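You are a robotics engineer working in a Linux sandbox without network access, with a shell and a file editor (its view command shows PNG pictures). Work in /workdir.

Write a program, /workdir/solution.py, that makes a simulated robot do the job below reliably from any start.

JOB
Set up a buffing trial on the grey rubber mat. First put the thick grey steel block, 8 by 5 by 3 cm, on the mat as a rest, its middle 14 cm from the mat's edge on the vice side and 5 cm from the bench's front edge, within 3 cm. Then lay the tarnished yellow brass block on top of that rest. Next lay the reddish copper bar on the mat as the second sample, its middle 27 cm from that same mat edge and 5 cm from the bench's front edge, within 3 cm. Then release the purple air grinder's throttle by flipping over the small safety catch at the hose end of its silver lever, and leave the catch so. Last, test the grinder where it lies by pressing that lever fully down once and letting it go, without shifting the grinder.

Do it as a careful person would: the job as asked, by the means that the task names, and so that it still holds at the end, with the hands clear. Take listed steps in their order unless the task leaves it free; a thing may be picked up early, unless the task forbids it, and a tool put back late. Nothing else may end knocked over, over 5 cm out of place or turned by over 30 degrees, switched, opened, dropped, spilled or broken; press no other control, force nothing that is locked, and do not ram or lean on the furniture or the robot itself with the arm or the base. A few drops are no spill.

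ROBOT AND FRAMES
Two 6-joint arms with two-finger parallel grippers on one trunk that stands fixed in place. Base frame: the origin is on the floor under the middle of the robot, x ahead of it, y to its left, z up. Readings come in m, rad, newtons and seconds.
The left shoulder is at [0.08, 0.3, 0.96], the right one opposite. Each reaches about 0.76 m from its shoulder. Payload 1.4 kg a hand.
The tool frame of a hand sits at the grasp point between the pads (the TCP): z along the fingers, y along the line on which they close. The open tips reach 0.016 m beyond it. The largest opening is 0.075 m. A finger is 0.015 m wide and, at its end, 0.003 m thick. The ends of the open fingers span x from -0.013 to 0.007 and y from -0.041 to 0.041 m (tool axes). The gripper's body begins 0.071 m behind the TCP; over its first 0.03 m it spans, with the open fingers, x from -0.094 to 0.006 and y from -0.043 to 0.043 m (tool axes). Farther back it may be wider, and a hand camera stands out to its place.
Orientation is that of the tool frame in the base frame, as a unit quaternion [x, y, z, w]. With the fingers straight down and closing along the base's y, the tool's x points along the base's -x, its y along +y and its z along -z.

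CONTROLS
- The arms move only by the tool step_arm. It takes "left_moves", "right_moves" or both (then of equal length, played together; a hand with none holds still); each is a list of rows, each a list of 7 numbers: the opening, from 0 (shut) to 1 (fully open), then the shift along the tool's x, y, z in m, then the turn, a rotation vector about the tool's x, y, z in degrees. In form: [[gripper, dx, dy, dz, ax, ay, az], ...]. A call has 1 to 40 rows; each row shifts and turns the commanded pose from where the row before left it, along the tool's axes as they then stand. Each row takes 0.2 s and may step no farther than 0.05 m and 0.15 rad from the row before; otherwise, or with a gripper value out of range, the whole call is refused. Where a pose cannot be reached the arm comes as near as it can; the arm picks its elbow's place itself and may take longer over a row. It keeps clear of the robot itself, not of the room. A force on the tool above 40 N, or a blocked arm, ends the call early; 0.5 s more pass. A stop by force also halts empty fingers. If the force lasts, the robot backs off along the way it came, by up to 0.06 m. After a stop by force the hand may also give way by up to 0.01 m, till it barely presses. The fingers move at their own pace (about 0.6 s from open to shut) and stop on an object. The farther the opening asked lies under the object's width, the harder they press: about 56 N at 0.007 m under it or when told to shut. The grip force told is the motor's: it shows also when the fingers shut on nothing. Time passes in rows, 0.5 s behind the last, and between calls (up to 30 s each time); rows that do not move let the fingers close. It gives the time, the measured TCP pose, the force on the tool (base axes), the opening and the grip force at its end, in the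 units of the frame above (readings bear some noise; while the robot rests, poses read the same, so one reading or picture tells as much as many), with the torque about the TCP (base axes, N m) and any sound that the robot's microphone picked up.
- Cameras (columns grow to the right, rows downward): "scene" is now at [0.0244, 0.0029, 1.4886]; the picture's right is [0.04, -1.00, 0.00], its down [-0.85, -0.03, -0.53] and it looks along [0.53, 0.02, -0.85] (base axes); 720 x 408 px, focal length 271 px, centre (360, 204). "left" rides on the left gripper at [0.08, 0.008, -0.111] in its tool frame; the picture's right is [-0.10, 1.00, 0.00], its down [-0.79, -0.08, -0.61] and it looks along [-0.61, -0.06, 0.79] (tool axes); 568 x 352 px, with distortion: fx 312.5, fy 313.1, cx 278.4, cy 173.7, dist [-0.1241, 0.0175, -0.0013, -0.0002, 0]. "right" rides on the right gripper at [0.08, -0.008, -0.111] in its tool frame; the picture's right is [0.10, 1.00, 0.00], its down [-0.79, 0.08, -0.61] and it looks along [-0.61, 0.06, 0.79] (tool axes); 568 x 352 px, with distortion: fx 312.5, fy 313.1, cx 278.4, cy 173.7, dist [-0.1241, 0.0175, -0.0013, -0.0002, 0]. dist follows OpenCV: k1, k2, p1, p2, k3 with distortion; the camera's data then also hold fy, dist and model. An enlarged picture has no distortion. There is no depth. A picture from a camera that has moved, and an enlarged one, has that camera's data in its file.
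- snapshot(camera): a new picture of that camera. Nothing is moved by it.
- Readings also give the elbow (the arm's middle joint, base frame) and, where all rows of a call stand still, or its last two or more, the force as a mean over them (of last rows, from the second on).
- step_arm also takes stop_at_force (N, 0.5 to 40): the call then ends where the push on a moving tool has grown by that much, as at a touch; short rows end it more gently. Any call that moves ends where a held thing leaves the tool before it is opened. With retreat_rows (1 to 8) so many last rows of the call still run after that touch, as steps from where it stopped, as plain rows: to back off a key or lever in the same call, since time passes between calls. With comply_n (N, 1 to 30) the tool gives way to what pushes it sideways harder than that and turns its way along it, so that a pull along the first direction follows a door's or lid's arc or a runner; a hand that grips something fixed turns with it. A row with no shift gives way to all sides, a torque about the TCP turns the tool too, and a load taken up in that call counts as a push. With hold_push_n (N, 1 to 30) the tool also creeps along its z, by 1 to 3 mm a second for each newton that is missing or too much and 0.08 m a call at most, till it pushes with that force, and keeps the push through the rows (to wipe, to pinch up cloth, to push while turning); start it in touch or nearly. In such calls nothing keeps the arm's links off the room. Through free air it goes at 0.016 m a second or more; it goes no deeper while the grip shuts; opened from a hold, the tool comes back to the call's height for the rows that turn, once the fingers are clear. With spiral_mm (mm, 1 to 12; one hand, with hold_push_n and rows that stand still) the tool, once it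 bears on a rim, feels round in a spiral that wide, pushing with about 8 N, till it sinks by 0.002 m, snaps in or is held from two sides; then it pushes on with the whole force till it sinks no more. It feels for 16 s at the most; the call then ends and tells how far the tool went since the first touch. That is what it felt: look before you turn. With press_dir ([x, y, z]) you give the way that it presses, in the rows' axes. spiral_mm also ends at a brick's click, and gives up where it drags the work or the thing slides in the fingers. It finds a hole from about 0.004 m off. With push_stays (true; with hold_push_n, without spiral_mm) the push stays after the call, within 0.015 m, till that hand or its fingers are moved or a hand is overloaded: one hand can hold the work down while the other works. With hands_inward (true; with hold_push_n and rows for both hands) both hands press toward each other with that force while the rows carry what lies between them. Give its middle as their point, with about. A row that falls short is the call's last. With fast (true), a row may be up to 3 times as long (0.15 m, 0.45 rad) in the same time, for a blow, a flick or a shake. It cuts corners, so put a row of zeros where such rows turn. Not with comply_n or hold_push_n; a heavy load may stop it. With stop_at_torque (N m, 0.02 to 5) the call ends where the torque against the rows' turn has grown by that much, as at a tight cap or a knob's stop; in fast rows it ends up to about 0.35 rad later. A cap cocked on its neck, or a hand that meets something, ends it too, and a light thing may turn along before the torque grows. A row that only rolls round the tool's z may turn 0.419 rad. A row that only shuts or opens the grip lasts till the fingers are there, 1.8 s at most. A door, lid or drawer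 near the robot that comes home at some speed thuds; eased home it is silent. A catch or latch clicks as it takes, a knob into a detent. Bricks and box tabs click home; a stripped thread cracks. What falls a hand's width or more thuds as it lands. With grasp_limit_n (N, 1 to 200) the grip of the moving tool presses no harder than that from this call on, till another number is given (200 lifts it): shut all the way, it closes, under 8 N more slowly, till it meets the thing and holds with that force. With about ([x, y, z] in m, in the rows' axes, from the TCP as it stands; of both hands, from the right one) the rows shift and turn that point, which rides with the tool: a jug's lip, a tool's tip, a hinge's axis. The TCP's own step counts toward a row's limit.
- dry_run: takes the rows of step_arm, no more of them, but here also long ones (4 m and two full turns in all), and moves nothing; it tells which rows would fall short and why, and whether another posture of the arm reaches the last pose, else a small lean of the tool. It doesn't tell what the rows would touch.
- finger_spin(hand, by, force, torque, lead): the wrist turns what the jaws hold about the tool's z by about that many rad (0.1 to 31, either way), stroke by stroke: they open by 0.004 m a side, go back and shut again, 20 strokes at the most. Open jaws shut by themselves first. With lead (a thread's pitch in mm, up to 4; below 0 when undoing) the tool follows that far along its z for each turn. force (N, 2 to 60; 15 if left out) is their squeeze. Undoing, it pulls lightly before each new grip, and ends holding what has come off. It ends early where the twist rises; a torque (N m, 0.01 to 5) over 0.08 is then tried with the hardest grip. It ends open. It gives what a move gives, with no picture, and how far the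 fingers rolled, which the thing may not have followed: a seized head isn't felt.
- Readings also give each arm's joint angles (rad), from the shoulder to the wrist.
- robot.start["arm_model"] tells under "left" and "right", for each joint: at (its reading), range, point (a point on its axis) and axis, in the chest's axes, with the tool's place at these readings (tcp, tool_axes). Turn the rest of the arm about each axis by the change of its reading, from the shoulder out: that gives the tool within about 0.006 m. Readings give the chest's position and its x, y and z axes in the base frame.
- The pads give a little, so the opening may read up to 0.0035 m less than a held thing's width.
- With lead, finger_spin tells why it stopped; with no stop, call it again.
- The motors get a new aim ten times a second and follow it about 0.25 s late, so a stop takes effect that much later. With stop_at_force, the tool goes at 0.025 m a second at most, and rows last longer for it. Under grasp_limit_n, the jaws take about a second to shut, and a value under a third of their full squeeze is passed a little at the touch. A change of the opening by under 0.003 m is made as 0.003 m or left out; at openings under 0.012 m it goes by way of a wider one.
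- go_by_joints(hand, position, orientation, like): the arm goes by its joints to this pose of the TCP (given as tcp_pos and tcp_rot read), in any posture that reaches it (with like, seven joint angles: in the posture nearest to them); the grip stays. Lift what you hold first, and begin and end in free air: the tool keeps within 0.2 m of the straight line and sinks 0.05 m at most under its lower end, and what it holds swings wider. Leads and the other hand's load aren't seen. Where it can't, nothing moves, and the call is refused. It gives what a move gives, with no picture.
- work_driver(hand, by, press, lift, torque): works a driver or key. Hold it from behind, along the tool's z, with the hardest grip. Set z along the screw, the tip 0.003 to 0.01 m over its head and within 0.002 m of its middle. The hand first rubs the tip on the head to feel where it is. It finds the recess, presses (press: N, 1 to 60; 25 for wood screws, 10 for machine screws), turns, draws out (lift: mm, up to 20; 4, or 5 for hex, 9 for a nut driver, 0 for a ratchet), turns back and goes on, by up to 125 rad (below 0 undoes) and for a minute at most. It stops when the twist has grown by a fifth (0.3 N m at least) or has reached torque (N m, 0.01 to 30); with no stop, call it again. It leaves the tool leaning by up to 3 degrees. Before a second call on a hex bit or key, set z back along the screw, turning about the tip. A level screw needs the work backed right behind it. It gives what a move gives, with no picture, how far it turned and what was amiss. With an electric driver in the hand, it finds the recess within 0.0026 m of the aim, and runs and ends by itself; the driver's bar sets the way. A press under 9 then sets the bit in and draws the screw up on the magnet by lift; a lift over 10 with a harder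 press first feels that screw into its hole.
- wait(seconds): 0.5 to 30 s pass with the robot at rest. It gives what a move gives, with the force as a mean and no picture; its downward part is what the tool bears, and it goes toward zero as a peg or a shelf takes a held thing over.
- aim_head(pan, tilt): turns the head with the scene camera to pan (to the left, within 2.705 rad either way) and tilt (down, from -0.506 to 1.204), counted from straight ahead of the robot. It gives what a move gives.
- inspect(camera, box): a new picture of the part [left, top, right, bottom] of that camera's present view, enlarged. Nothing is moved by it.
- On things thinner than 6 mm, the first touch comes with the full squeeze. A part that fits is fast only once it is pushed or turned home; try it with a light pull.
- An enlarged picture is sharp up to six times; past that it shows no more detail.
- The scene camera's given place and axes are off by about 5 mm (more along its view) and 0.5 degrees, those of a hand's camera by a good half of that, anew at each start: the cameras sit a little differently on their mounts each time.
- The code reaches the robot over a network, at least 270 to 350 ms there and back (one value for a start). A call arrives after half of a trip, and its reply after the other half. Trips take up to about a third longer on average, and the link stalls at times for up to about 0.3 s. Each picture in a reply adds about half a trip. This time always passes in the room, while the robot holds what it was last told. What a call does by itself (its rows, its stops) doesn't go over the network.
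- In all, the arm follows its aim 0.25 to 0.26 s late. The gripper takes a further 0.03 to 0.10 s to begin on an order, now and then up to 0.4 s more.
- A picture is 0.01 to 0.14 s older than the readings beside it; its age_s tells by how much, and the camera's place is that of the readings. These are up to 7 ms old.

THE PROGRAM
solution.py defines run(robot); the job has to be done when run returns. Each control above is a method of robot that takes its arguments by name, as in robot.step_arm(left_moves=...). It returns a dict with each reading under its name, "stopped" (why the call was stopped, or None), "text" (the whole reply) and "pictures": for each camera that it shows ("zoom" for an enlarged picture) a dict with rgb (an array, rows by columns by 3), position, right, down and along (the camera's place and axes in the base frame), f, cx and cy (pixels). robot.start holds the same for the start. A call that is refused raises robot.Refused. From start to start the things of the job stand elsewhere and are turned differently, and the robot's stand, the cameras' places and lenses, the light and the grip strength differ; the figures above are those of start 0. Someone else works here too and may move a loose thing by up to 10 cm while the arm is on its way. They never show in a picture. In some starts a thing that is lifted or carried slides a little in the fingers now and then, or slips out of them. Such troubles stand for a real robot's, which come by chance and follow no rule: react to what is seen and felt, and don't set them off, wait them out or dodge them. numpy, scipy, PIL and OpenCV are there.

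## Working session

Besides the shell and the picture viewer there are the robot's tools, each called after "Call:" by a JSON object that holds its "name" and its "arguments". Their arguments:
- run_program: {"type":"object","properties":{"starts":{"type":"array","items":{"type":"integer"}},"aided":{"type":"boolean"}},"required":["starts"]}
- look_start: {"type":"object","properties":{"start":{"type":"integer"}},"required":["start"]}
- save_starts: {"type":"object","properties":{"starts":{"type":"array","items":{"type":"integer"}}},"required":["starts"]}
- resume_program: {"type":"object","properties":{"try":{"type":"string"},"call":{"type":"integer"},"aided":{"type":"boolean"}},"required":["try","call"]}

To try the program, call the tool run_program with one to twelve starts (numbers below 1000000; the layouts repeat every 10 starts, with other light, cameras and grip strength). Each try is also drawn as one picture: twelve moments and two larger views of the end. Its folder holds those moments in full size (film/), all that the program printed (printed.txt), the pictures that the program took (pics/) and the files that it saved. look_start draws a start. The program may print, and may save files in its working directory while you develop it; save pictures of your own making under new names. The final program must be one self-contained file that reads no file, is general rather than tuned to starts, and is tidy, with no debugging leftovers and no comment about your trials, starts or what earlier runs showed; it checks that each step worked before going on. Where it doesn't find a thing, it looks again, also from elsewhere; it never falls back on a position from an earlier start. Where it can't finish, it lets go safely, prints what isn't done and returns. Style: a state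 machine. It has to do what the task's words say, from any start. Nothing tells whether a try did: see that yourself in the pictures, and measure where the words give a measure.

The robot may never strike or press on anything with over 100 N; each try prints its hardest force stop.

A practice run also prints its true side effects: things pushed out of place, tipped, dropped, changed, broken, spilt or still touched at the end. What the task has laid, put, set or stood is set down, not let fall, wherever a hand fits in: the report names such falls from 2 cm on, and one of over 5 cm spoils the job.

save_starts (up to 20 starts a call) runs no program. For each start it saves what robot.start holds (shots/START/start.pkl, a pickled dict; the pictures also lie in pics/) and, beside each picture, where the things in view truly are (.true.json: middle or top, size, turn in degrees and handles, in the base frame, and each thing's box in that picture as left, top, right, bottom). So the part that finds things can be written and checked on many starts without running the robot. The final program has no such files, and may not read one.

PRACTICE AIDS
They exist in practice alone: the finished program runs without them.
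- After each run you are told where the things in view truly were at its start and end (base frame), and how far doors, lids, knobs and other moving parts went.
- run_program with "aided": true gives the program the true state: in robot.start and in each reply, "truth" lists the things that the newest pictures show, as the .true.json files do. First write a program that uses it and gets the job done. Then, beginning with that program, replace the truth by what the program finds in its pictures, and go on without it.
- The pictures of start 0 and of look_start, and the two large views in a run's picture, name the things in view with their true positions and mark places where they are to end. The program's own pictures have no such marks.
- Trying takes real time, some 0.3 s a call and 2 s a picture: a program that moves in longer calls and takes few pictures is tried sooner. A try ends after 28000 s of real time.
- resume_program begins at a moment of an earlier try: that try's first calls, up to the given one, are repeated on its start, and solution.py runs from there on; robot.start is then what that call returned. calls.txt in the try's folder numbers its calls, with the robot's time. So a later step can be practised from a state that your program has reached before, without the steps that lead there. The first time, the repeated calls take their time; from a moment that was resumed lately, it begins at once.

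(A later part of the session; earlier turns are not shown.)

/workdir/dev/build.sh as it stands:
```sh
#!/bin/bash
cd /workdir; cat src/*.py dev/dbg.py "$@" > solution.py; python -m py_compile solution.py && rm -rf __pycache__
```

```bash
cd /workdir && cat src/j_job.py
```

```text
# ---------------------------------------------------------------- the job

class Job:
    """The state machine: each state is a method that returns the next state, or None at the end."""

    ROUNDS = 30  # of looking, choosing and acting; five will do if all goes well
    SETBACKS = 5  # within one round
    SPOTS = (0.18, 0.03, -0.12, -0.27)  # along the bench, where a hand looks for what is missing

    def __init__(self, robot):
        self.head = Head(robot)
        self.arms = [Arm(robot, side) for side in ("left", "right")]
        self.arm = None  # the arm that is out over the bench
        self.spots = itertools.cycle(self.SPOTS)
        self.lookout = None
        self.bench = None
        self.move = None
        self.load = None  # the held piece, in the tool frame
        self.fallen = None  # a piece that slipped out is laid anew, wherever it has landed
        self.grasp = None  # the hand's pose in the frame of the catch or the lever
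        self.tested = False
        self.searches = []  # the states still to be tried if something is missing
        self.rounds = self.setbacks = 0
        self.step, self.retries = None, 0

    def run(self):
        state = self.begin
        while state:
            try:
                state = state()
            except Exception as trouble:  # whatever it is, the hand has to let go and get clear
                print(f"{state.__name__}: {trouble}")
                self.setbacks += 1
                self.retries += 1
                state = self.recover if self.setbacks <= self.SETBACKS else None
        undone = self.undone()
        print("Not done: " + ", ".join(undone) if undone else "All done.")

    def undone(self):
        """The steps that are still open, in their order."""
        bench = self.bench
        steps = {name: bench and bench.in_place(name) and name != self.fallen for name in SIZES}
        steps["catch"] = bench and bench.lean is not None and bench.lean > CATCH_FLIPPED - 0.17
        steps["lever"] = self.tested
        return [name for name, done in steps.items() if not done]

    # -- states: looking and choosing

    def begin(self):
        for arm in self.arms:
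            arm.withdraw()
            arm.set_opening(FULL_OPENING)
            calibrate_mount(arm)
        return self.survey

    def survey(self):
        self.bench = self.bench or self.head.find_bench()
        self.head.survey(self.bench)
        return self.choose

    def choose(self):
        undone, missing = self.undone(), self.bench.missing()
        self.rounds, self.setbacks, self.fallen = self.rounds + 1, 0, None
        if not undone or self.rounds > self.ROUNDS:
            return None
        if self.step != undone[0] or not missing:
            self.searches = [self.turn_head] + [self.scout] * len(self.SPOTS) + [self.turn_head]
        if self.step != undone[0]:
            self.step, self.retries = undone[0], 0
        if missing and self.searches:
            return self.searches.pop(0)
        if self.step in missing or "grinder" in missing:
            print("Not found: " + ", ".join(missing))
            return None
        if self.step not in SIZES:
            return self.pinch if self.step == "catch" else self.touch
        pieces = self.bench.pieces
        if self.step == "steel" and self.bench.stacked("brass"):
            self.plan(self.arms, ["brass"])
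        else:
            self.plan(self.arms, [name for name in undone
                                  if name in pieces and gap_between(pieces[name], [pieces[self.step]]) < 0.05])
        return self.reach

    def scout(self):
        """Looks for what is missing with a hand's camera, at another spot each time."""
        spot = self.bench.edge.to_world((0.06, next(self.spots), 0.05))
        self.arm = min(self.arms, key=lambda arm: np.linalg.norm(spot - arm.linkage.base))
        self.look_out(spot, aimed(np.arctan2(*(spot - self.arm.linkage.base)[1::-1]), 0.3))
        view = self.sight(spot)
        self.park()
        if "grinder" in self.bench.missing():
            self.head.find_grinder(self.bench, view)
        if self.bench.grinder:
            self.bench.note_missing(view, spot)
        return self.choose

    def turn_head(self):
        former = self.bench
        self.bench = self.head.find_bench()
        self.bench.pieces, self.bench.lean = former.pieces, former.lean
        return self.survey

    # -- states: moving a piece

    def reach(self):
        arm, name = self.arm, self.move.name
        self.look_out(self.move.source.pose.p, self.pick_pose().R)
        self.sight_piece(name)
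        self.plan([arm], [name])
        arm.set_opening(self.move.grip.opening(self.move.source.size))
        self.travel(standing_off(self.pick_pose()))
        self.sight_piece(name)
        return self.grip

    def grip(self):
        move, arm = self.move, self.arm
        arm.approach(self.pick_pose())
        self.load = move.grip.load(self.bench, self.bench.pieces[move.name])
        arm.set_opening(0.0)
        self.check_hold()
        return self.drag if move.dragged else self.lift

    def drag(self):
        arm, move = self.arm, self.move
        goal = arm.pose.moved(move.target.pose.p - move.source.pose.p)
        for gain in (1.0, 0.8):
            arm.close_in(goal, gain, 0.004)
        arm.relax([arm.reading])
        self.bench.pieces[move.name] = move.target
        return self.let_go

    def lift(self):
        move, arm = self.move, self.arm
        move.source, move.grip = move.grip.squared(self.bench.pieces[move.name]), move.grip.square()
        level = move.source.pose @ self.load.pose.inverse()
        arm.lift(level, LIFT, WEIGHTS[move.name])
        arm.settle(level.moved(LIFT * UP), 0.006)
        self.check_hold()
        return self.carry

    def carry(self):
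        move, arm = self.move, self.arm
        self.travel(standing_off(self.put_pose().moved(LIFT * UP), 0.04))
        self.check_hold()
        view = hand_view(arm)
        self.load = refind_load(arm, view, self.load)
        view.hide(arm.pose.to_world(self.load.corners()), 6)
        if match_hand(arm, view, self.bench, move.target.pose.p, (move.name,)) and move.target.bottom > MAT_Z + 0.01:
            shift = self.refind(view, "steel")
            move.target = Box(move.target.pose.moved(shift * (1, 1, 0)), move.target.size)
        return self.lay

    def lay(self):
        arm, contact = self.arm, self.put_pose()
        arm.sink(contact, (LIFT, 0.02))
        self.check_hold()
        arm.relax(arm.aims_toward(contact.moved(-0.002 * UP), 1.0, 0.004))
        if arm.pose.p[2] < contact.p[2] - 0.008:
            arm.lower()
        self.bench.pieces[self.move.name] = self.move.target
        return self.let_go

    def let_go(self):
        opening, self.load = self.move.grip.opening(self.load.size), None
        self.arm.set_opening(opening)
        return self.clear

    # -- states: the grinder

    def pinch(self):
        grinder, lean = self.bench.grinder, max(self.bench.lean, CATCH_LOCKED + 0.07)
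        frames = [catch_frame(grinder, angle) for angle in np.linspace(lean, CATCH_FLIPPED, 3)]
        opening = np.interp(lean, (0.1, 0.6), (0.02, 0.01))
        self.arm, self.grasp = plan_touch(self.bench, self.arms, frames, catch_grasps(), opening, self.retries)
        contact = frames[0] @ self.grasp
        self.come_over(contact, opening, 0.02 * frames[0].R[:, 2])
        self.arm.close_in(contact)
        self.steer_to(contact)
        self.arm.set_opening(0.0)
        if not 0.0005 < self.arm.width < 0.006:
            self.arm.set_opening(opening)
            raise Setback("the catch is not between the fingertips")
        self.bench.lean = lean
        return self.flip

    def flip(self):
        grinder, lean = self.bench.grinder, self.bench.lean
        try:
            lean = twist_catch(self.arm, grinder, catch_frame(grinder, lean) @ self.grasp, lean)
            self.bench.lean = CATCH_FLIPPED if self.arm.clicked else None
        finally:
            leave_catch(self.arm, grinder, lean)
        return self.clear

    def touch(self):
        grinder = self.bench.grinder
        frames = level_frames(grinder, [0]) + [lever_frame(righted(grinder), LEVER_TRAVEL)]
        self.arm, self.grasp = plan_touch(self.bench, self.arms, frames, lever_grasps(), FULL_OPENING, self.retries)
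        contact = frames[0] @ self.grasp
        self.come_over(contact, FULL_OPENING, 0.015 * UP)
        self.arm.close_in(contact, step=0.004)
        return self.press

    def press(self):
        arm = self.arm
        try:
            stroke_lever(arm, feel_lever(arm, self.bench.grinder, self.grasp), self.grasp)
        finally:
            self.tested = arm.clicked
            arm.relax(arm.aims_toward(arm.pose.moved(0.07 * UP), 1.0, 0.018))
        if not self.tested:
            raise Setback("the lever did not click")
        return self.clear

    # -- states: getting clear

    def clear(self):
        self.park()
        return self.survey

    def recover(self):
        """What is still held is taken back to where it lay, or failing that lowered where it is."""
        if not self.arm:
            return self.survey
        if self.load and self.holds():
            if self.arm.push.any() and self.move.target is not self.move.source:
                self.move.target = self.move.source
                return self.carry
            self.arm.relax()
            self.arm.lower()
            return self.let_go
        self.arm.relax()
        if not self.load:
            return self.clear
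        self.fallen = self.move.name
        return self.let_go

    # -- shared by the states

    def plan(self, takers, names):
        """Takes the first of these pieces that can be moved; out of its turn, it only goes aside."""
        for name in names:
            move = plan_move(self.bench, self.arms, takers, name, self.retries, name != self.step)
            if move:
                self.move, self.arm = move, move.grip.arm
                return
        raise Setback(f"no safe way was found to move the {names[0]}")

    def pick_pose(self):
        return self.move.grip.pose(self.bench, self.bench.pieces[self.move.name])

    def put_pose(self):
        move = self.move
        pose = move.grip.pose(self.bench, move.target)
        held = Box(pose @ self.load.pose, self.load.size)
        shift = move.target.pose.p - held.pose.p
        shift[2] = move.target.bottom - held.corners()[:, 2].min()
        return pose.moved(shift)

    def travel(self, goal):
        without = (self.move.name,) if self.load else ()
        self.arm.follow(plan_route(self.arm, self.bench, goal, self.load, without), 0.018 if self.load else 0.03)

    def park(self):
        arm = self.arm
        back = standing_off(arm.pose, 0.05).moved(0.012 * UP)
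        if arm.tip[2] < MAT_Z + 0.1 and arm.solve(back.p, back.R)[0] > 0.002:
            arm.follow([back], 0.012)
        try:
            self.travel(arm.parked())
        except Setback:
            self.travel(self.lookout)
            self.travel(arm.parked())
        if not arm.matched:
            arm.calibration = Calibration(arm.linkage)
        arm.matched, self.arm = False, None

    def look_out(self, focus, axes):
        self.lookout = plan_lookout(self.arm, self.bench, focus, axes, self.retries)
        self.arm.set_opening(FULL_OPENING)
        self.travel(self.lookout)

    def sight(self, focus, view=None):
        view = view or hand_view(self.arm)
        if not match_hand(self.arm, view, self.bench, focus):
            self.arm.matched = False
            raise Setback("the hand's picture does not match the bench")
        return view

    def refind(self, view, name):
        """Takes a piece's place from the hand's picture; gives how far that is from the known one."""
        known = self.bench.pieces[name]
        found = refind_piece(view, self.bench, name, name == "steel" or self.retries > 1)
        if not found or np.linalg.norm(found.pose.p - known.pose.p) > 0.012:
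            self.bench.pieces[name] = found or known
            raise Setback(f"the {name} is no longer where it was")
        self.bench.pieces[name] = found
        return found.pose.p - known.pose.p

    def sight_piece(self, name):
        self.refind(self.sight(self.bench.pieces[name].pose.p), name)

    def sight_grinder(self, focus):
        """Close up, the stack may hide the grinder; then the last sighting has to do."""
        view = hand_view(self.arm)
        if self.arm.matched and self.bench.grinder_support(view)[1] < 0.2:
            return
        if self.bench.grinder_support(self.sight(focus, view))[0] < 0.6:
            raise Setback("the grinder is no longer where it was")

    def come_over(self, contact, opening, rise):
        """Brings the fingertips to hover over a part of the grinder."""
        grinder, arm, hover = self.bench.grinder, self.arm, contact.moved(rise)
        self.look_out(grinder.to_world((-0.03, 0.04, 0)), contact.R)
        self.sight_grinder(grinder.p)
        arm.set_opening(opening)
        self.travel(standing_off(hover, 0.015).moved(0.01 * UP))
        arm.close_in(hover)
        self.sight_grinder(contact.p)
        arm.settle(hover)

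    def steer_to(self, goal):
        """Corrects the hand by sight until it is seen to be at the goal."""
        for _ in range(5):
            self.sight_grinder(goal.p)
            if np.linalg.norm(self.arm.pose.p - goal.p) < 0.002:
                return
            self.arm.close_in(goal, 0.8)

    def holds(self):
        return abs(self.arm.width + 0.001 - self.move.grip.width(self.load.size)) < 0.006

    def check_hold(self):
        if not self.holds():
            raise Setback(f"the {self.move.name} is not in the hand")


def run(robot):
    Job(robot).run()
```

```bash
cd /workdir && cat src/a_head.py src/f_bench.py src/h_plan.py
```

```text
"""Sets up a buffing trial: steel rest, brass block, copper bar, safety catch, throttle test.

The head camera finds the things on the bench. Before each contact, the hand's own camera is
matched to them, which tells how far the hand truly is from its readings.
"""
import itertools
import re
from dataclasses import dataclass, field, replace

import cv2
import numpy as np
from scipy import ndimage
from scipy.optimize import least_squares
from scipy.sparse.csgraph import dijkstra
from scipy.spatial.transform import Rotation

BENCH_Z = 0.88
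MAT_Z = BENCH_Z + 0.008
UP = np.array([0.0, 0.0, 1.0])
SIZES = {"steel": (0.08, 0.05, 0.03), "brass": (0.06, 0.03, 0.02), "copper": (0.09, 0.025, 0.016)}
WEIGHTS = {"steel": 9.24, "brass": 3.0, "copper": 3.14}  # N


# ---------------------------------------------------------------- geometry

def turn(vector):
    """Rotation matrix of a rotation vector (rad); a stack of vectors gives a stack."""
    return Rotation.from_rotvec(vector).as_matrix()


def turn_vector(matrix):
    return Rotation.from_matrix(matrix).as_rotvec()


def yawed(angle):
    return turn(np.multiply.outer(angle, UP))


def unit(vector):
    return vector / np.linalg.norm(vector, axis=-1, keepdims=True)


def wrap(angle, period=2 * np.pi):
    return (angle + period / 2) % period - period / 2


@dataclass
class Pose:
    """A place and its axes (the columns of R)."""
    p: np.ndarray
    R: np.ndarray

    def __matmul__(self, other):
        return Pose(self.p + self.R @ other.p, self.R @ other.R)

    def inverse(self):
        return Pose(-self.R.T @ self.p, self.R.T)

    def to_world(self, points):
        return np.asarray(points) @ self.R.T + self.p

    def to_local(self, points):
        return (np.asarray(points) - self.p) @ self.R

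    def moved(self, shift):
        return Pose(self.p + shift, self.R)

    def nudged(self, step, about):
        """Shifted by step[:3] and turned by step[3:] about a point, in the world's axes."""
        spin = cv2.Rodrigues(np.asarray(step[3:], float))[0]
        return Pose(about + spin @ (self.p - about) + step[:3], spin @ self.R)

    def step_to(self, other):
        """The nudge about its own place that makes this pose the other."""
        return np.r_[other.p - self.p, turn_vector(other.R @ self.R.T)]

    @property
    def yaw(self):
        return np.arctan2(self.R[1, 0], self.R[0, 0])


@dataclass
class Box:
    pose: Pose
    size: np.ndarray

    SIGNS = np.array(list(itertools.product((-1, 1), repeat=3)))

    @property
    def top(self):
        return self.pose.p[2] + self.size[2] / 2

    @property
    def bottom(self):
        return self.pose.p[2] - self.size[2] / 2

    def corners(self):
        return self.pose.to_world(self.SIGNS * self.size / 2)

    def distance(self, points):
        over = np.abs(self.pose.to_local(points)) - self.size / 2
        return np.linalg.norm(np.maximum(over, 0), axis=-1) + np.minimum(over.max(axis=-1), 0)

    def edges(self, eye):
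        """The edges seen from eye, and for each how far it can be trusted."""
        half = self.size / 2
        local_eye = self.pose.to_local(eye)
        found, weights = [], []
        for along in range(3):
            a, b = (along + 1) % 3, (along + 2) % 3
            for sa, sb in itertools.product((-1, 1), repeat=2):
                facing = int(sa * local_eye[a] > half[a]) + int(sb * local_eye[b] > half[b])
                if facing:
                    ends = np.zeros((2, 3))
                    ends[:, along] = -0.88 * half[along], 0.88 * half[along]
                    ends[:, a], ends[:, b] = sa * (half[a] - 0.0004), sb * (half[b] - 0.0004)
                    found.append(self.pose.to_world(ends))
                    weights.append(1.0 if facing == 1 else 0.35)
        return np.array(found), np.array(weights)


# ---------------------------------------------------------------- the bench and the head camera

GOALS = {"steel": (0.05, -0.14), "copper": (0.05, -0.27)}


@dataclass
class Bench:
    """What has been seen, all in the head camera's reckoning."""
    mat: Pose
    edge: Pose
    vice: Pose
    grey: np.ndarray
    overview: View
    grinder: Pose = None
    lean: float = None
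    pieces: dict = field(default_factory=dict)

    def level(self, points, margin=0.0):
        """The height of what lies flat under these points: bench, mat or the vice's plate."""
        on_mat, on_plate = self.mat.to_local(points), self.vice.to_local(points)
        return np.select([(on_mat[..., 0] > -margin) & (on_mat[..., 1] < margin),
                          (on_plate[..., 0] < 0.185 + margin) & (np.abs(on_plate[..., 1]) < 0.104 + margin)],
                         [MAT_Z, BENCH_Z + 0.005], BENCH_Z)

    def support(self, name, box):
        """The height at which a piece rests here; with one end propped up, at its middle."""
        steel = self.pieces.get("steel")
        if name != "steel" and steel and (np.abs(steel.pose.to_local(box.pose.p)) < steel.size / 2)[:2].all():
            return steel.top
        middle = float(self.level(box.pose.p))
        return (middle + max(middle, self.level(box.corners(), -0.003).max())) / 2

    def goal(self, name):
        if name == "brass":
            return self.pieces["steel"].pose.p
        return self.edge.to_world((*GOALS[name], 0))

    def miss(self, name):
        return np.linalg.norm((self.pieces[name].pose.p - self.goal(name))[:2])

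    def in_place(self, name):
        if name not in self.pieces or (name == "brass" and "steel" not in self.pieces):
            return False
        level = self.pieces["steel"].top if name == "brass" else MAT_Z
        return abs(self.pieces[name].bottom - level) < 0.005 and self.miss(name) < (0.014 if name == "brass" else 0.02)

    def stacked(self, name):
        return name in self.pieces and self.pieces[name].bottom > MAT_Z + 0.01

    def missing(self):
        pieces = [name for name in SIZES if name not in self.pieces]
        return pieces if self.grinder and self.lean is not None else pieces + ["grinder"]

    def things(self, without=()):
        boxes = [box for name, box in self.pieces.items() if name not in without]
        if self.grinder and "grinder" not in without:
            boxes += grinder_boxes(self.grinder)
        return boxes + ([] if "vice" in without else vice_boxes(self.vice))

    def slab(self):
        return span_box(self.edge, (0, 1), (-1.2, 1.2), (-0.2, MAT_Z - BENCH_Z))

    def clutter(self):
        """The back of the bench, where other work stands."""
        return span_box(self.edge, (0.24, 1), (-1.2, 1.2), (0, 0.3))

    def in_sight(self, points, eye, without):
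        sights = np.linspace(points, eye, 60)[1:]
        return np.all([box.distance(sights).min(axis=0) > 0 for box in self.things(without)], axis=0)

    def grinder_support(self, view):
        """How firmly the picture shows the grinder at its known place, and which share of it is in view."""
        eye = self.grinder.to_local(view.pose.p)
        lines = np.concatenate([grinder_outline(eye)[0], lever_outline(eye)[0]])
        lines, weights = split(self.grinder.to_world(lines), np.ones(len(lines)), 0.015)
        clear = self.in_sight(lines.mean(axis=1), view.pose.p, ("grinder",))
        if not clear.any():
            return 0.0, 0.0
        firm, seen = edge_support(view, lines[clear], weights[clear])
        return firm, seen * clear.mean()

    def landmarks(self, eye, without=()):
        """The edges that a camera at eye should see, and their weights."""
        plate = tuple(part[:2] for part in vice_outline(None))
        groups = [("mat", self.mat, mat_outline), ("vice", self.vice, lambda _: split(*plate))]
        if self.grinder:
            groups += [("grinder", self.grinder, outline) for outline in (grinder_outline, lever_outline)]
        for name, box in self.pieces.items():
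            groups.append((name, box.pose, Box(flat_pose(0, 0, 0, 0), box.size).edges))
        all_lines, all_weights = [], []
        for name, pose, outline in groups:
            if name not in without:
                lines, weights = outline(pose.to_local(eye))
                lines = pose.to_world(lines)
                clear = self.in_sight(lines.mean(axis=1), eye, (name, *without))
                all_lines += list(lines[clear])
                all_weights += list(weights[clear])
        return np.array(all_lines).reshape(-1, 2, 3), np.array(all_weights)

    def grey_in(self, view):
        """The mat's grey in another camera, from how its colours differ from the head camera's."""
        points = level_grid(self.edge, np.arange(0.01, 0.24, 0.008), np.arange(-0.34, 0.2, 0.008))
        here, there = view.project(points), self.overview.project(points)
        both = view.shows(here) & self.overview.shows(there)
        if both.sum() < 30:
            return self.grey
        cast = sample(view.tones, here[both]) - sample(self.overview.tones, there[both])
        return self.grey + np.clip(np.median(cast, axis=0)[1:], -0.12, 0.12)

    def settled(self, view, name, box):
        """The box slid along its line of sight until it rests on what is under it."""
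        for _ in range(2):
            ray = box.pose.p - view.pose.p
            box = Box(box.pose.moved(ray * (self.support(name, box) - box.bottom) / ray[2]), box.size)
        return box

    def candidates(self, view, name, size, centre, radius, grey):
        """Places where the piece may lie in this picture, the likeliest first, with their fit."""
        poses = top_candidates(view, name, size, BENCH_Z + 0.004, centre, radius, grey, 7)
        if name != "steel" and "steel" in self.pieces:
            steel = self.pieces["steel"]
            poses += top_candidates(view, name, size, steel.top, steel.pose.p, 0.04, grey, 2)
        found = []
        for pose in poses:
            box, fit = fit_piece(view, name, self.settled(view, name, Box(pose, size)), grey)
            free = all(other.distance(box.pose.p) > 0.005 for other in self.things((name, "steel")))
            if free and 0 < self.edge.to_local(box.pose.p)[0] < 0.29:
                found.append((box, fit))
        return sorted(found, key=lambda entry: -entry[1])

    def note_missing(self, view, centre):
        """Takes the missing pieces from a hand's picture, if they show clearly near the centre."""
        grey = self.grey_in(view)
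        for name in sorted(SIZES.keys() - self.pieces.keys()):
            found = [(box, fit) for size in resting_sizes(name)
                     for box, fit in self.candidates(view, name, size, centre, 0.15, grey)
                     if fit > 0.78 and np.linalg.norm(box.pose.p - centre) < 0.16]
            if found:
                self.pieces[name] = max(found, key=lambda entry: entry[1])[0]


class Head:
    """Surveys the bench with the head camera."""

    PANS = (0.0, -0.25, 0.25, -0.6, 0.6)

    def __init__(self, robot):
        self.robot = robot
        self.pans = itertools.cycle(self.PANS)
        self.wide = None

    def zoom(self, points):
        pixels, shape = self.wide.project(points), self.wide.shape
        half = shape / 2 * np.clip((np.ptp(pixels, axis=0) / shape).max(), 1 / 6, 1)
        middle = np.clip((pixels.min(axis=0) + pixels.max(axis=0)) / 2, half, shape - half)
        box = [int(side) for side in (*(middle - half), *(middle + half))]
        return View(self.robot.inspect(camera="scene", box=box)["pictures"]["zoom"])

    def overview(self, corner):
        return self.zoom(corner.to_world([(-0.03, -0.37, 0), (-0.03, 0.4, 0), (0.32, 0, 0)]))

    def find_bench(self):
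        """Turns the head on from where it last was, until it sees the mat and the vice."""
        for pan in itertools.islice(self.pans, len(self.PANS)):
            self.robot.aim_head(pan=pan, tilt=0.85)
            self.wide = View(self.robot.snapshot(camera="scene")["pictures"]["scene"])
            mat = find_mat_corner(self.wide)
            if not mat:
                continue
            view = self.overview(mat)
            mat, firm, _ = fit_flat(view, mat, mat_outline, (7, 3, 2))
            edge = find_bench_frame(view, mat)
            if firm < 0.6 or not edge:
                continue
            patch = level_grid(mat, np.arange(0.02, 0.25, 0.01), np.arange(-0.3, -0.02, 0.01))
            grey = np.median(sample(view.tones, view.project(patch)), axis=(0, 1))[1:]
            vice = find_vice(view, edge, grey)
            if vice:
                close = self.zoom(vice.to_world([(-0.06, 0.06, 0.15), (0, -0.11, 0), (0.19, 0, 0.12)]))
                vice = fit_flat(close, vice, vice_outline, (8, 4, 2), (0.005, 0.005, 1e-5, 0.015))[0]
                return Bench(mat, edge, vice, grey, view)
        raise Setback("the mat and the vice were not found")

    def confirm(self, bench, name, box):
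        """A close look at where a piece is thought to be."""
        view = self.zoom(box.corners())
        for other, cover in bench.pieces.items():
            if other != name and cover.top > box.top + 0.005:
                view.hide(cover.corners())
        box, _ = fit_piece(view, name, box, bench.grey, (12, 6, 3))
        return fit_piece(view, name, bench.settled(view, name, box), bench.grey, (4, 3, 2))

    def find_piece(self, bench, name):
        """The piece's likeliest place; a poorer fit will do at or near the one last known."""
        known = bench.pieces.get(name)

        def rated(box):
            box, fit = self.confirm(bench, name, box)
            moved = np.linalg.norm(box.pose.p - known.pose.p) if known else 1.0
            return fit + np.interp(moved, (0.012, 0.02, 0.11, 0.16), (0.22, 0.12, 0.12, 0.0)), box

        areas = [(size, bench.edge.to_world((0.12, -0.03, 0)), 0.36) for size in resting_sizes(name)]
        best = rated(known) if known else (0.0, None)
        if best[0] < 1.02:
            for size, centre, radius in ([(known.size, known.pose.p, 0.11)] if known else []) + areas:
                for box, fit in bench.candidates(bench.overview, name, size, centre, radius, bench.grey)[:3]:
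                    if fit > 0.4 and best[0] < 1.02:
                        best = max(best, rated(box), key=lambda entry: entry[0])
                if best[0] > 0.78:
                    break
        return best[1] if best[0] > 0.68 else None

    def find_grinder(self, bench, view):
        """A close look at the grinder and its catch, where this picture shows them roughly."""
        grey = bench.grey_in(view)
        bench.grinder, rough = None, find_sleeve(view, bench.edge, grey)
        if rough and view is not bench.overview:
            rough, _ = fit_grinder(view, rough, grey)
        if rough:
            bench.grinder, lean = fit_grinder(self.zoom(rough.to_world([(-0.2, 0, 0), (0.1, 0, 0)])), rough, bench.grey)
            bench.lean = bench.lean if lean is None else lean

    def survey(self, bench):
        """Looks for the loose things anew; those not seen are struck off."""
        bench.overview = self.overview(bench.mat)
< truncated lines 347-376 >
    tilt: float
    skew: float = 0.0
    lean: float = 0.0
    slack: float = SLACKS[0]
    ahead: float = 0.0

    def square(self):
        return Grip(self.arm, self.quarter, self.tilt)

    def width(self, size):
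        return size[1 - self.quarter % 2]

    def span(self, size):
        """The opening at which the fingers just pass the piece."""
        return self.width(size) / np.cos(self.skew) + 0.036 * np.tan(abs(self.skew)) + 0.6 * size[2] * abs(self.lean)

    def opening(self, size):
        return min(FULL_OPENING, self.span(size) + 2 * self.slack)

    def poses(self, bench, boxes):
        """Where the tool stands when it holds each of these boxes."""
        size, centres = boxes[0].size, np.array([box.pose.p for box in boxes])
        headings = np.array([box.pose.yaw for box in boxes]) + self.quarter * np.pi / 2
        R = aimed(headings + self.skew, self.tilt, self.lean)
        centres = centres + self.ahead * yawed(headings)[..., 0]
        half = self.opening(size) / 2
        floor = centres[:, 2] - size[2] / 2 + TIP_GAP
        for side in (-1, 1):
            floor = np.maximum(floor, bench.level(centres + side * half * R[..., 1], 0.006) + TIP_GAP / 2)
        top = centres[:, 2] + size[2] / 2
        tips = np.maximum(floor + half * abs(np.sin(self.lean)), top - 0.03)
        p = np.column_stack([centres[:, :2], (tips + top) / 2])
        return p + R[..., 2] * ((tips - (R @ TIP)[:, 2] - p[:, 2]) / R[:, 2, 2])[:, None], R

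    def pose(self, bench, box):
        return Pose(*(stack[0] for stack in self.poses(bench, [box])))

    def squared(self, box):
        return Box(Pose(box.pose.p, yawed(box.pose.yaw + self.skew)), box.size)

    def load(self, bench, box):
        """The piece in the tool frame once the pads have closed on it."""
        place = self.pose(bench, box).to_local(box.pose.p) * (1, 0, 1)
        return Box(Pose(place, aimed(self.quarter * np.pi / 2, self.tilt).T), box.size)


@dataclass
class Move:
    name: str
    grip: Grip
    source: Box
    target: Box
    dragged: bool = False


def varied(costs, amount):
    """The costs with some chance mixed in, so that a retry takes another way."""
    return costs + amount * CHANCE.random(np.shape(costs))


def standing_off(pose, distance=STANDOFF):
    return pose.moved(-distance * pose.R[:, 2])


def reach_costs(spare):
    return np.where(spare > 0.008, (np.maximum(0.04 - spare, 0) / 0.016) ** 2, np.inf)


def contact_costs(arm, bench, p, R, opening, without):
    """How awkward it is to bring the fingertips to each pose along the tool's axis; inf if unsafe."""
    spare = np.minimum.reduce([arm.solve(at, R)[0] for at in (p, p + LIFT * UP, p - STANDOFF * R[..., 2])])
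    costs = reach_costs(spare)
    ok = np.isfinite(costs)
    if ok.any():
        p, R, balls = p[ok], R[ok], hand_balls(opening)
        gap = clearance([bench.slab()] + bench.things(), p, R, balls[balls[:, 2] < -0.06])
        for back in (0.0, STANDOFF / 2, STANDOFF):
            at = p - back * R[..., 2]
            gap = np.minimum(gap, clearance(bench.things(without), at, R, balls, arm.solve(at, R)[1], 0.02))
        behind = clearance([bench.clutter()], p, R, balls)
        tight = (np.maximum(0.02 - gap, 0) / 0.006) ** 2 + (np.minimum(behind, 0) / 0.015) ** 2
        costs[ok] += np.where(gap < 0.002, np.inf, tight)
    return costs


def slant_cost(grip, size, least=0.0055):
    slack = (grip.opening(size) - grip.span(size)) / 2
    tight = (max(0.01 - slack, 0) / 0.0025) ** 2 if slack > least else np.inf
    return tight + ((grip.tilt - 0.55) / 0.5) ** 2 + (grip.skew / 0.19) ** 2 + (grip.lean / 0.1) ** 2


def grip_costs(bench, name, grip, boxes):
    """How awkward it is to hold the piece in this grip at each of the boxes; inf if unsafe."""
    size = boxes[0].size
    p, R = grip.poses(bench, boxes)
    sag = grip.arm.linkage.sag(*grip.arm.calibration.as_read(p + LIFT * UP, R), WEIGHTS[name])
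    without = (name, "steel") if boxes[0].bottom > MAT_Z + 0.01 else (name,)
    return (contact_costs(grip.arm, bench, p, R, grip.opening(size), without)
            + np.where(sag < MOST_SAG, (np.maximum(sag - 0.08, 0) / 0.01) ** 2, np.inf) + slant_cost(grip, size))


def best_pick(bench, name, grip):
    """The cost and the slant at which this grip takes up the piece best."""
    source, best = bench.pieces[name], (np.inf, grip)
    if grip.arm.solve(*grip.poses(bench, [source]))[0][0] < -0.07:
        return best
    for slack, (skew, lean) in itertools.product(SLACKS, SLANTS):
        slanted = Grip(grip.arm, grip.quarter, grip.tilt, skew, lean, slack)
        if slant_cost(slanted, source.size) >= best[0]:
            continue
        cost = grip_costs(bench, name, slanted, [source])[0]
        if lean and cost < best[0]:
            level = grip.pose(bench, slanted.squared(source))
            cost += reach_costs(grip.arm.solve(level.p + LIFT * UP, level.R)[0])
        if cost < best[0]:
            best = cost, slanted
    return best


def gap_between(box, others):
    points = box_balls(box)[:, :3]
    return min(other.distance(points).min() for other in others)


def room_costs(bench, name, boxes):
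    """How tight each box lies to the other things and to the bench's front edge."""
    things = bench.things((name, "steel") if boxes[0].bottom > MAT_Z + 0.01 else (name,))
    costs = []
    for box in boxes:
        gap, front = gap_between(box, things), bench.edge.to_local(box.corners())[:, 0].min()
        tight = (max(0.025 - gap, 0) / 0.009) ** 2 + (max(0.02 - front, 0) / 0.008) ** 2
        costs.append(np.inf if gap < 0.004 else tight)
    return np.array(costs)


def lying(size, place, level, yaws):
    return [Box(flat_pose(*place[:2], level + size[2] / 2, yaw), size) for yaw in yaws]


def goal_boxes(bench, name):
    """The piece at its goal, turned every way, and what speaks against each."""
    size, yaws = bench.pieces[name].size, np.radians(np.arange(0, 360, 7.5))
    if name == "brass":
        steel = bench.pieces["steel"]
        boxes = lying(size, steel.pose.p, steel.top, steel.pose.yaw + yaws)
        return boxes, room_costs(bench, name, boxes) + 4 * np.sin(yaws) ** 2
    boxes = lying(size, bench.goal(name), MAT_Z, bench.edge.yaw + yaws)
    for box in boxes:
        overhang = 0.01 - bench.edge.to_local(box.corners())[:, 0].min()
        box.pose = box.pose.moved(max(overhang, 0) * bench.edge.R[:, 0])
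    return boxes, room_costs(bench, name, boxes)


def spare_boxes(bench, name):
    """Free places where the piece can wait, clear of its goal and of the mat's side edge."""
    size, boxes = bench.pieces[name].size, []
    for x, y in itertools.product((0.05, 0.085), (0.14, 0.09, 0.045, -0.035, -0.06, -0.21, -0.3)):
        place = bench.edge.to_world((x, y, 0))
        if np.linalg.norm((place - bench.goal(name))[:2]) > 0.065:
            boxes += lying(size, place, float(bench.level(place)), np.radians(np.arange(0, 360, 15)))
    boxes = [box for box in boxes if not np.ptp(bench.level(box.corners()))]
    costs = room_costs(bench, name, boxes)
    return [box for box, cost in zip(boxes, costs) if cost < 8], costs[costs < 8]


def nearby_boxes(bench, name):
    """Places to which the piece can slide, and how far each is from being free and in easy reach."""
    source, things = bench.pieces[name], bench.things((name,))
    least = min(gap_between(source, things), 0.012) - 0.001
    boxes = []
    for shift in DRAG * yawed(np.radians(np.arange(0, 360, 15)))[..., 0]:
        path = [Box(source.pose.moved(share * shift), source.size) for share in (0.2, 0.5, 1.0)]
        if all(gap_between(box, things) > least and abs(bench.level(box.corners()).max() - box.bottom) < 0.0045
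               for box in path):
            boxes.append(path[-1])
    depths = np.array([bench.edge.to_local(box.pose.p)[0] for box in boxes])
    return boxes, (room_costs(bench, name, boxes) if boxes else 0) + ((depths - 0.08) / 0.035) ** 2


def square_grips(arms, size):
    return [Grip(arm, quarter, tilt) for arm in arms for quarter in range(4) for tilt in TILTS
            if size[1 - quarter % 2] < FULL_OPENING]


def plan_drag(bench, arms, name, retries):
    """A piece that is hemmed in or far off is held however it can be, and drawn along the bench.
    The fingers may brush the other pieces."""
    source, (targets, costs) = bench.pieces[name], nearby_boxes(bench, name)
    yielding = replace(bench, pieces={other: Box(box.pose, box.size - 0.007) for other, box in bench.pieces.items()})
    best, move = np.inf, None
    for square, (skew, lean), end in itertools.product(square_grips(arms, source.size), SLANTS, (0, -1, 1)):
        ahead = end * (source.size[square.quarter % 2] / 2 - 0.011)
        grip = replace(square, skew=skew, lean=lean, slack=0.0045, ahead=ahead)
        cost = varied(slant_cost(grip, source.size, 0.004) + 2 * abs(end), 2 * retries)
        for boxes, more in (([source], 0), (targets, costs)):
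            if targets and cost < best:
                p, R = grip.poses(bench, boxes)
                table = contact_costs(grip.arm, yielding, p, R, grip.opening(source.size), (name,)) + more
                cost += table.min()
        if targets and cost < best:
            best, move = cost, Move(name, grip, source, targets[table.argmin()], True)
    return move


def plan_move(bench, arms, takers, name, retries, aside=False):
    """The best way for one of the takers to bring a piece to its goal; or else to a spare place,
    from which one of the arms can bring it there. None if there is no safe way."""
    source = bench.pieces[name]
    grips = square_grips(arms, source.size)
    picks, slanted = zip(*(best_pick(bench, name, grip) if grip.arm in takers else (np.inf, grip) for grip in grips))
    picks = varied(np.array(picks), 2 * retries)[:, None]
    targets, costs = goal_boxes(bench, name)
    puts = np.array([grip_costs(bench, name, grip, targets) for grip in grips]) + costs
    total = picks + puts + (np.inf if aside else 0)
    if total.min() > 10:
        stops, costs = spare_boxes(bench, name)
        if stops:
            table = np.array([grip_costs(bench, name, grip, stops) for grip in grips])
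            onward = 0 if aside else (table + puts.min(axis=1)[:, None]).min(axis=0)
            relay = picks + table + costs + onward
            if relay.min() + 4 < total.min():
                total, targets = relay, stops
    if not np.isfinite(total.min()):
        return plan_drag(bench, takers, name, retries)
    grip, target = np.unravel_index(total.argmin(), total.shape)
    return Move(name, slanted[grip], source, targets[target])


def plan_touch(bench, arms, frames, grasps, opening, retries):
    """The arm, and the best of these poses of the hand in the frame of a part that moves through the frames."""
    p, R, costs = grasps
    total = np.array([sum(contact_costs(arm, bench, frame.to_world(p), frame.R @ R, opening, ("grinder",))
                          for frame in frames) for arm in arms]) + costs
    if not np.isfinite(total.min()):
        raise Setback("no hand can reach the grinder safely")
    arm, best = np.unravel_index(varied(total, retries).argmin(), total.shape)
    return arms[arm], Pose(p[best], R[best])


def plan_lookout(arm, bench, focus, axes, retries):
    """A pose with room to spare from which the hand's camera sees the focus and what lies around it."""
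    heading, tilt = np.arctan2(axes[1, 2], axes[0, 2]), np.arccos(-axes[2, 2])
    swings, tilts, backs = np.array(list(itertools.product(
        np.linspace(-1.2, 1.2, 13), np.linspace(0.25, 0.95, 8), (0.11, 0.135, 0.16)))).T
    R = aimed(heading + swings, tilts)
    p = focus - backs[:, None] * R[..., 2]
    spare, forearm = arm.solve(p, R)
    gap = clearance(bench.things() + [bench.slab()], p, R, hand_balls(FULL_OPENING), forearm, 0.06)
    awkward = 0.008 * np.abs(swings) + 0.02 * np.abs(tilts - min(tilt, 0.6)) + 0.05 * np.abs(backs - 0.125)
    best = np.argmax(np.minimum(gap, 0.032) - varied(awkward, 0.01 * retries) - 2 * np.maximum(0.025 - spare, 0))
    return Pose(p[best], R[best])


def plan_route(arm, bench, goal, load=None, without=()):
    """Poses that lead clear of everything to the goal; a load stays low and over the bench."""
    start = arm.pose
    balls = hand_balls(arm.width if load else max(arm.width, arm.opening))
    if load:
        balls = np.vstack([balls, box_balls(load)])
    things = bench.things(without) + [bench.slab()]

    def gaps(p, R):
        spare, forearm = arm.solve(p, R)
        gap = clearance(things, p, R, balls, forearm, 0.02 if arm.matched else 0.06)
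        gap = np.minimum(gap, clearance([bench.clutter()], p, R, balls) + 0.04)
        off = load is not None and bench.edge.to_local(p)[:, 0] < 0.025
        return np.where((spare < 0) | off, -1.0, np.minimum(gap, 0.002 + 2 * spare))

    first, last = (Rotation.from_matrix(pose.R).as_euler("ZXY") for pose in (start, goal))
    for angles, pose in ((first, start), (last, goal)):
        outward = np.arctan2(*(pose.p - arm.linkage.base)[1::-1])
        angles[0], angles[2] = outward + wrap(angles[0] - outward), wrap(np.pi - angles[2])
    lifts = (0, 0.012, 0.025, 0.04, 0.06, 0.085, 0.12) if load else (0, 0.02, 0.04, 0.065, 0.095, 0.13, 0.17, 0.21)
    backs = (-0.025, 0, 0.025) if load else (-0.05, 0, 0.05, 0.1)
    nodes = [start, goal]
    distance = np.linalg.norm(goal.p - start.p)
    for share in np.linspace(0, 1, 3 + int(distance / 0.05)):
        twists = {0.0, 0.5, 1.0, share}
        for twist, lift, back in itertools.product(twists, lifts, backs):
            heading, lean, tilt = first + twist * (last - first)
            place = start.p + share * (goal.p - start.p) + lift * UP - back * bench.edge.R[:, 0]
            nodes.append(Pose(place, aimed(heading, tilt, lean)))
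    p, R = np.array([node.p for node in nodes]), np.array([node.R for node in nodes])
    room = gaps(p, R)
    apart = np.linalg.norm(p[:, None] - p, axis=-1)
    swing = np.arccos(np.clip((np.einsum("aij,bij->ab", R, R) - 1) / 2, -1, 1))
    height = (p[:, 2] - p[:2, 2].min()) * (25 if load else 0)
    costs = apart * (1 + (height[:, None] + height) / 2) + 0.04 * swing + 0.002
    costs[apart + 0.04 * swing > 0.08] = np.inf

    def eased(places):
        """Near the two ends, no more room is asked for than these have."""
        return (room[:2] + 0.25 * np.linalg.norm(places[:, None] - p[:2], axis=-1)).min(axis=1)

    for wanted in (0.02, 0.013, 0.007, 0.002):
        def passable(a, b):
            places, axes = between(a, b)
            return (gaps(places, axes) >= np.minimum(wanted, eased(places) - 0.002)).all()
        kept = np.r_[0, 1, 2 + np.flatnonzero(room[2:] >= np.minimum(wanted + 0.002, eased(p[2:])))]
        route = cheapest_route([nodes[k] for k in kept], costs[np.ix_(kept, kept)], passable)
        if route:
            return route
    raise Setback(f"no clear way was found for the {arm.side} hand")
```

```bash
cd /workdir && cat dev/dbg.py; dev/build.sh dev/trace.py; echo built
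```

```text
# ======== development harness ========
import pickle as _pk, sys as _sys, time as _time, traceback as _tb
from PIL import Image as _Im
np.set_printoptions(precision=1, suppress=True, linewidth=250)
_F=open('log.txt','w'); LOG=[]; _N=[0]; _T={}
def say(*a,**k): print(*a,file=_F,flush=True,**k)
def keep(tag, r):
    LOG.append((tag, r)); return r
def _draw(view, lines, pose=None, col=(0,255,0), im=None):
    if im is None:
        im=view.rgb.copy(); m=view.hidden>0.5; im[m]=(im[m]*0.7+np.array([0,0,60])).astype(np.uint8)
    if len(lines):
      for e in view.project(np.array(lines),pose):
        if np.abs(e).max()<1e4: cv2.line(im,tuple((e[0]*16).astype(int)),tuple((e[1]*16).astype(int)),col,1,cv2.LINE_AA,4)
    return im
def _save(im,tag,flip=True):
    _N[0]+=1; _Im.fromarray(im[::-1,::-1] if flip else im).save(f'd{_N[0]:02d}_{tag}.png'); return f'd{_N[0]:02d}'
def _wrap(owner,name,after):
    g=globals(); f=g[name] if owner is None else getattr(owner,name)
    def w(*a,**k):
        t=_time.time()
        try: r=f(*a,**k)
        except Setback:
            if name=='play': after(None,0,*a,**k)
            raise
        after(r,_time.time()-t,*a,**k); return r
    w.__name__=name
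    if owner is None: g[name]=w
    else: setattr(owner,name,w)
Arm.error=property(lambda s: s.flexed.step_to(s.pose))
_take=Arm.take
def _tk(self,reply): _take(self,reply); self.reply=reply
Arm.take=_tk
def _play(r,t,arm,cmds,*a,**k):
    fr=_sys._getframe(2); names=[]
    while fr and len(names)<2:
        if fr.f_code.co_name not in('w','<lambda>'): names.append(fr.f_code.co_name)
        fr=fr.f_back
    rp=arm.reply
    txt=[l for l in rp['text'].split('\n') if not l.startswith(('left_','right_','clock','chest','head','left joints','right joints','pictures','stopped'))]
    tr=''
    for x in rp.get('truth') or []:
        if x['name']==_T.get('watch') and 'centre' in x: tr=f"T{np.array(x['centre'])*1000}"
    say(f" t{rp['clock']:5.1f} {arm.side[0]} {'<'.join(names)[:22]} n{len(cmds)} p{arm.pose.p*1000} lag{(arm.reading.p-cmds[-1].p)*1000}{np.degrees(turn_vector(arm.reading.R@cmds[-1].R.T))} w{arm.width*1000:.1f}",rp['stopped'] or '', *txt,tr)
_wrap(Arm,'play',_play)
import copy as _cp
_mh=match_hand
def match_hand(arm,view,bench,focus,without=(),**k):
    keep('match',dict(rgb=view.rgb,f=view.f,centre=view.centre,pose=(view.pose.p,view.pose.R),hidden=view.hidden>0.5,reading=(arm.reading.p,arm.reading.R),error=arm.error,matched=arm.matched,focus=focus,without=without,bench=_flat(bench),side=arm.side,mount=arm.mount,width=arm.width))
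    e0=arm.error; before=view.pose; t=_time.time(); r=_mh(arm,view,bench,focus,without,**k)
    L,w=bench.landmarks(view.pose.p,without); ok=(view.pose.to_local(L)[...,2]>0.04).all(axis=1); L,w=L[ok],w[ok]
    n=_save(_draw(view,L,im=_draw(view,L,before,(255,0,0))),'match')
    say(f"MATCH {n} {r} firm {edge_support(view,L,w)[0]:.2f} err {arm.error[:3]*1000}{np.degrees(arm.error[3:])} step {np.linalg.norm((arm.error-e0)[:3])*1000:.1f} {np.degrees(np.linalg.norm((arm.error-e0)[3:])):.1f} seen {edge_support(view,L,w)[1]:.2f}"); return r
def _flat(b):
    P=lambda q:None if q is None else (q.p,q.R)
    return dict(mat=P(b.mat),edge=P(b.edge),vice=P(b.vice),grinder=P(b.grinder),grey=b.grey,pieces={n:(P(x.pose),x.size) for n,x in b.pieces.items()})
def _refind(r,t,view,bench,name,*a):
    k=bench.pieces[name]
    say('REFIND',name,None if r is None else ((r.pose.p-k.pose.p)*1000,round(np.degrees(r.pose.yaw-k.pose.yaw),1),round(fit_piece(view,name,r,bench.grey_in(view),(2,2))[1],2)))
_wrap(None,'refind_piece',_refind)
def _load(r,t,arm,view,load):
    cam=arm.pose.inverse()@view.pose
    n=_save(_draw(view,r.edges(cam.p)[0],cam,im=_draw(view,load.edges(cam.p)[0],cam,(255,0,0))),'load')
    say('LOAD',n,(arm.pose.R@(r.pose.p-load.pose.p))*1000,np.degrees(turn_vector(r.pose.R@load.pose.R.T)),round(edge_support(view,*r.edges(cam.p),cam)[0],2))
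_wrap(None,'refind_load',_load)
_hp=hand_picture
def hand_picture(arm,*a,**k):
    r=_hp(arm,*a,**k); _T['pic']=r; return r
def _mount(r,t,arm):
    v,cam=_T['pic']; n=_save(_draw(v,finger_outline(arm.width),cam.moved(arm.mount)),'mount'); say('MOUNT',n,arm.side,r,arm.mount*1000)
_wrap(None,'calibrate_mount',_mount)
def _survey(r,t,head,b):
    v=b.overview; L=b.landmarks(v.pose.p)[0]; n=_save(_draw(v,np.concatenate([L,b.vice.to_world(vice_outline(None)[0])])),'survey',False)
    say('SURVEY',n,f'{t:.0f}s','edge',b.edge.p*1000,round(np.degrees(b.edge.yaw),1),'vice',b.edge.to_local(b.vice.p)*1000,'grinder',b.grinder and (b.edge.to_local(b.grinder.p)*1000,'%.0f roll %.0f lean %s'%(np.degrees(b.grinder.yaw),np.degrees(np.arcsin(b.grinder.R[2,1])),None if b.lean is None else round(np.degrees(b.lean)))),*[f"{k}{b.edge.to_local(x.pose.p)*1000}{np.degrees(wrap(x.pose.yaw,np.pi)):.0f}" for k,x in b.pieces.items()])
_wrap(Head,'survey',_survey)
def _plan(m,t,b,arms,takers,name,*a):
    _T['watch']={'steel':'rough steel block','brass':'tarnished brass block','copper':'tarnished copper bar'}[name]
    if not m: return say('PLAN none',name)
    g=m.grip; say('PLAN'+' DRAG'*m.dragged,name,'a%.0f'%(g.ahead*1000),g.arm.side,'q',g.quarter,'t%.0f s%.0f l%.0f'%tuple(np.degrees([g.tilt,g.skew,g.lean])),'to',b.edge.to_local(m.target.pose.p)*1000,round(np.degrees(m.target.pose.yaw)),f'{t:.0f}s')
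_wrap(None,'plan_move',_plan)
_wrap(Head,'confirm',lambda r,t,h,b,name,box:say('    confirm',name,round(r[1],2),(r[0].pose.p-box.pose.p)*1000))
_print=print
def print(*a,**k):
    _print(*a,**k)
    if 'file' not in k: _print('PRINT',*a,file=_F,flush=True)
_run=run
def run(robot):
    try: globals().get('experiment',_run)(robot)
    except Exception: say(_tb.format_exc()); _print('EXCEPTION',_tb.format_exc()[-300:])
    finally: _pk.dump(LOG, open('log.pkl','wb'))
built
```

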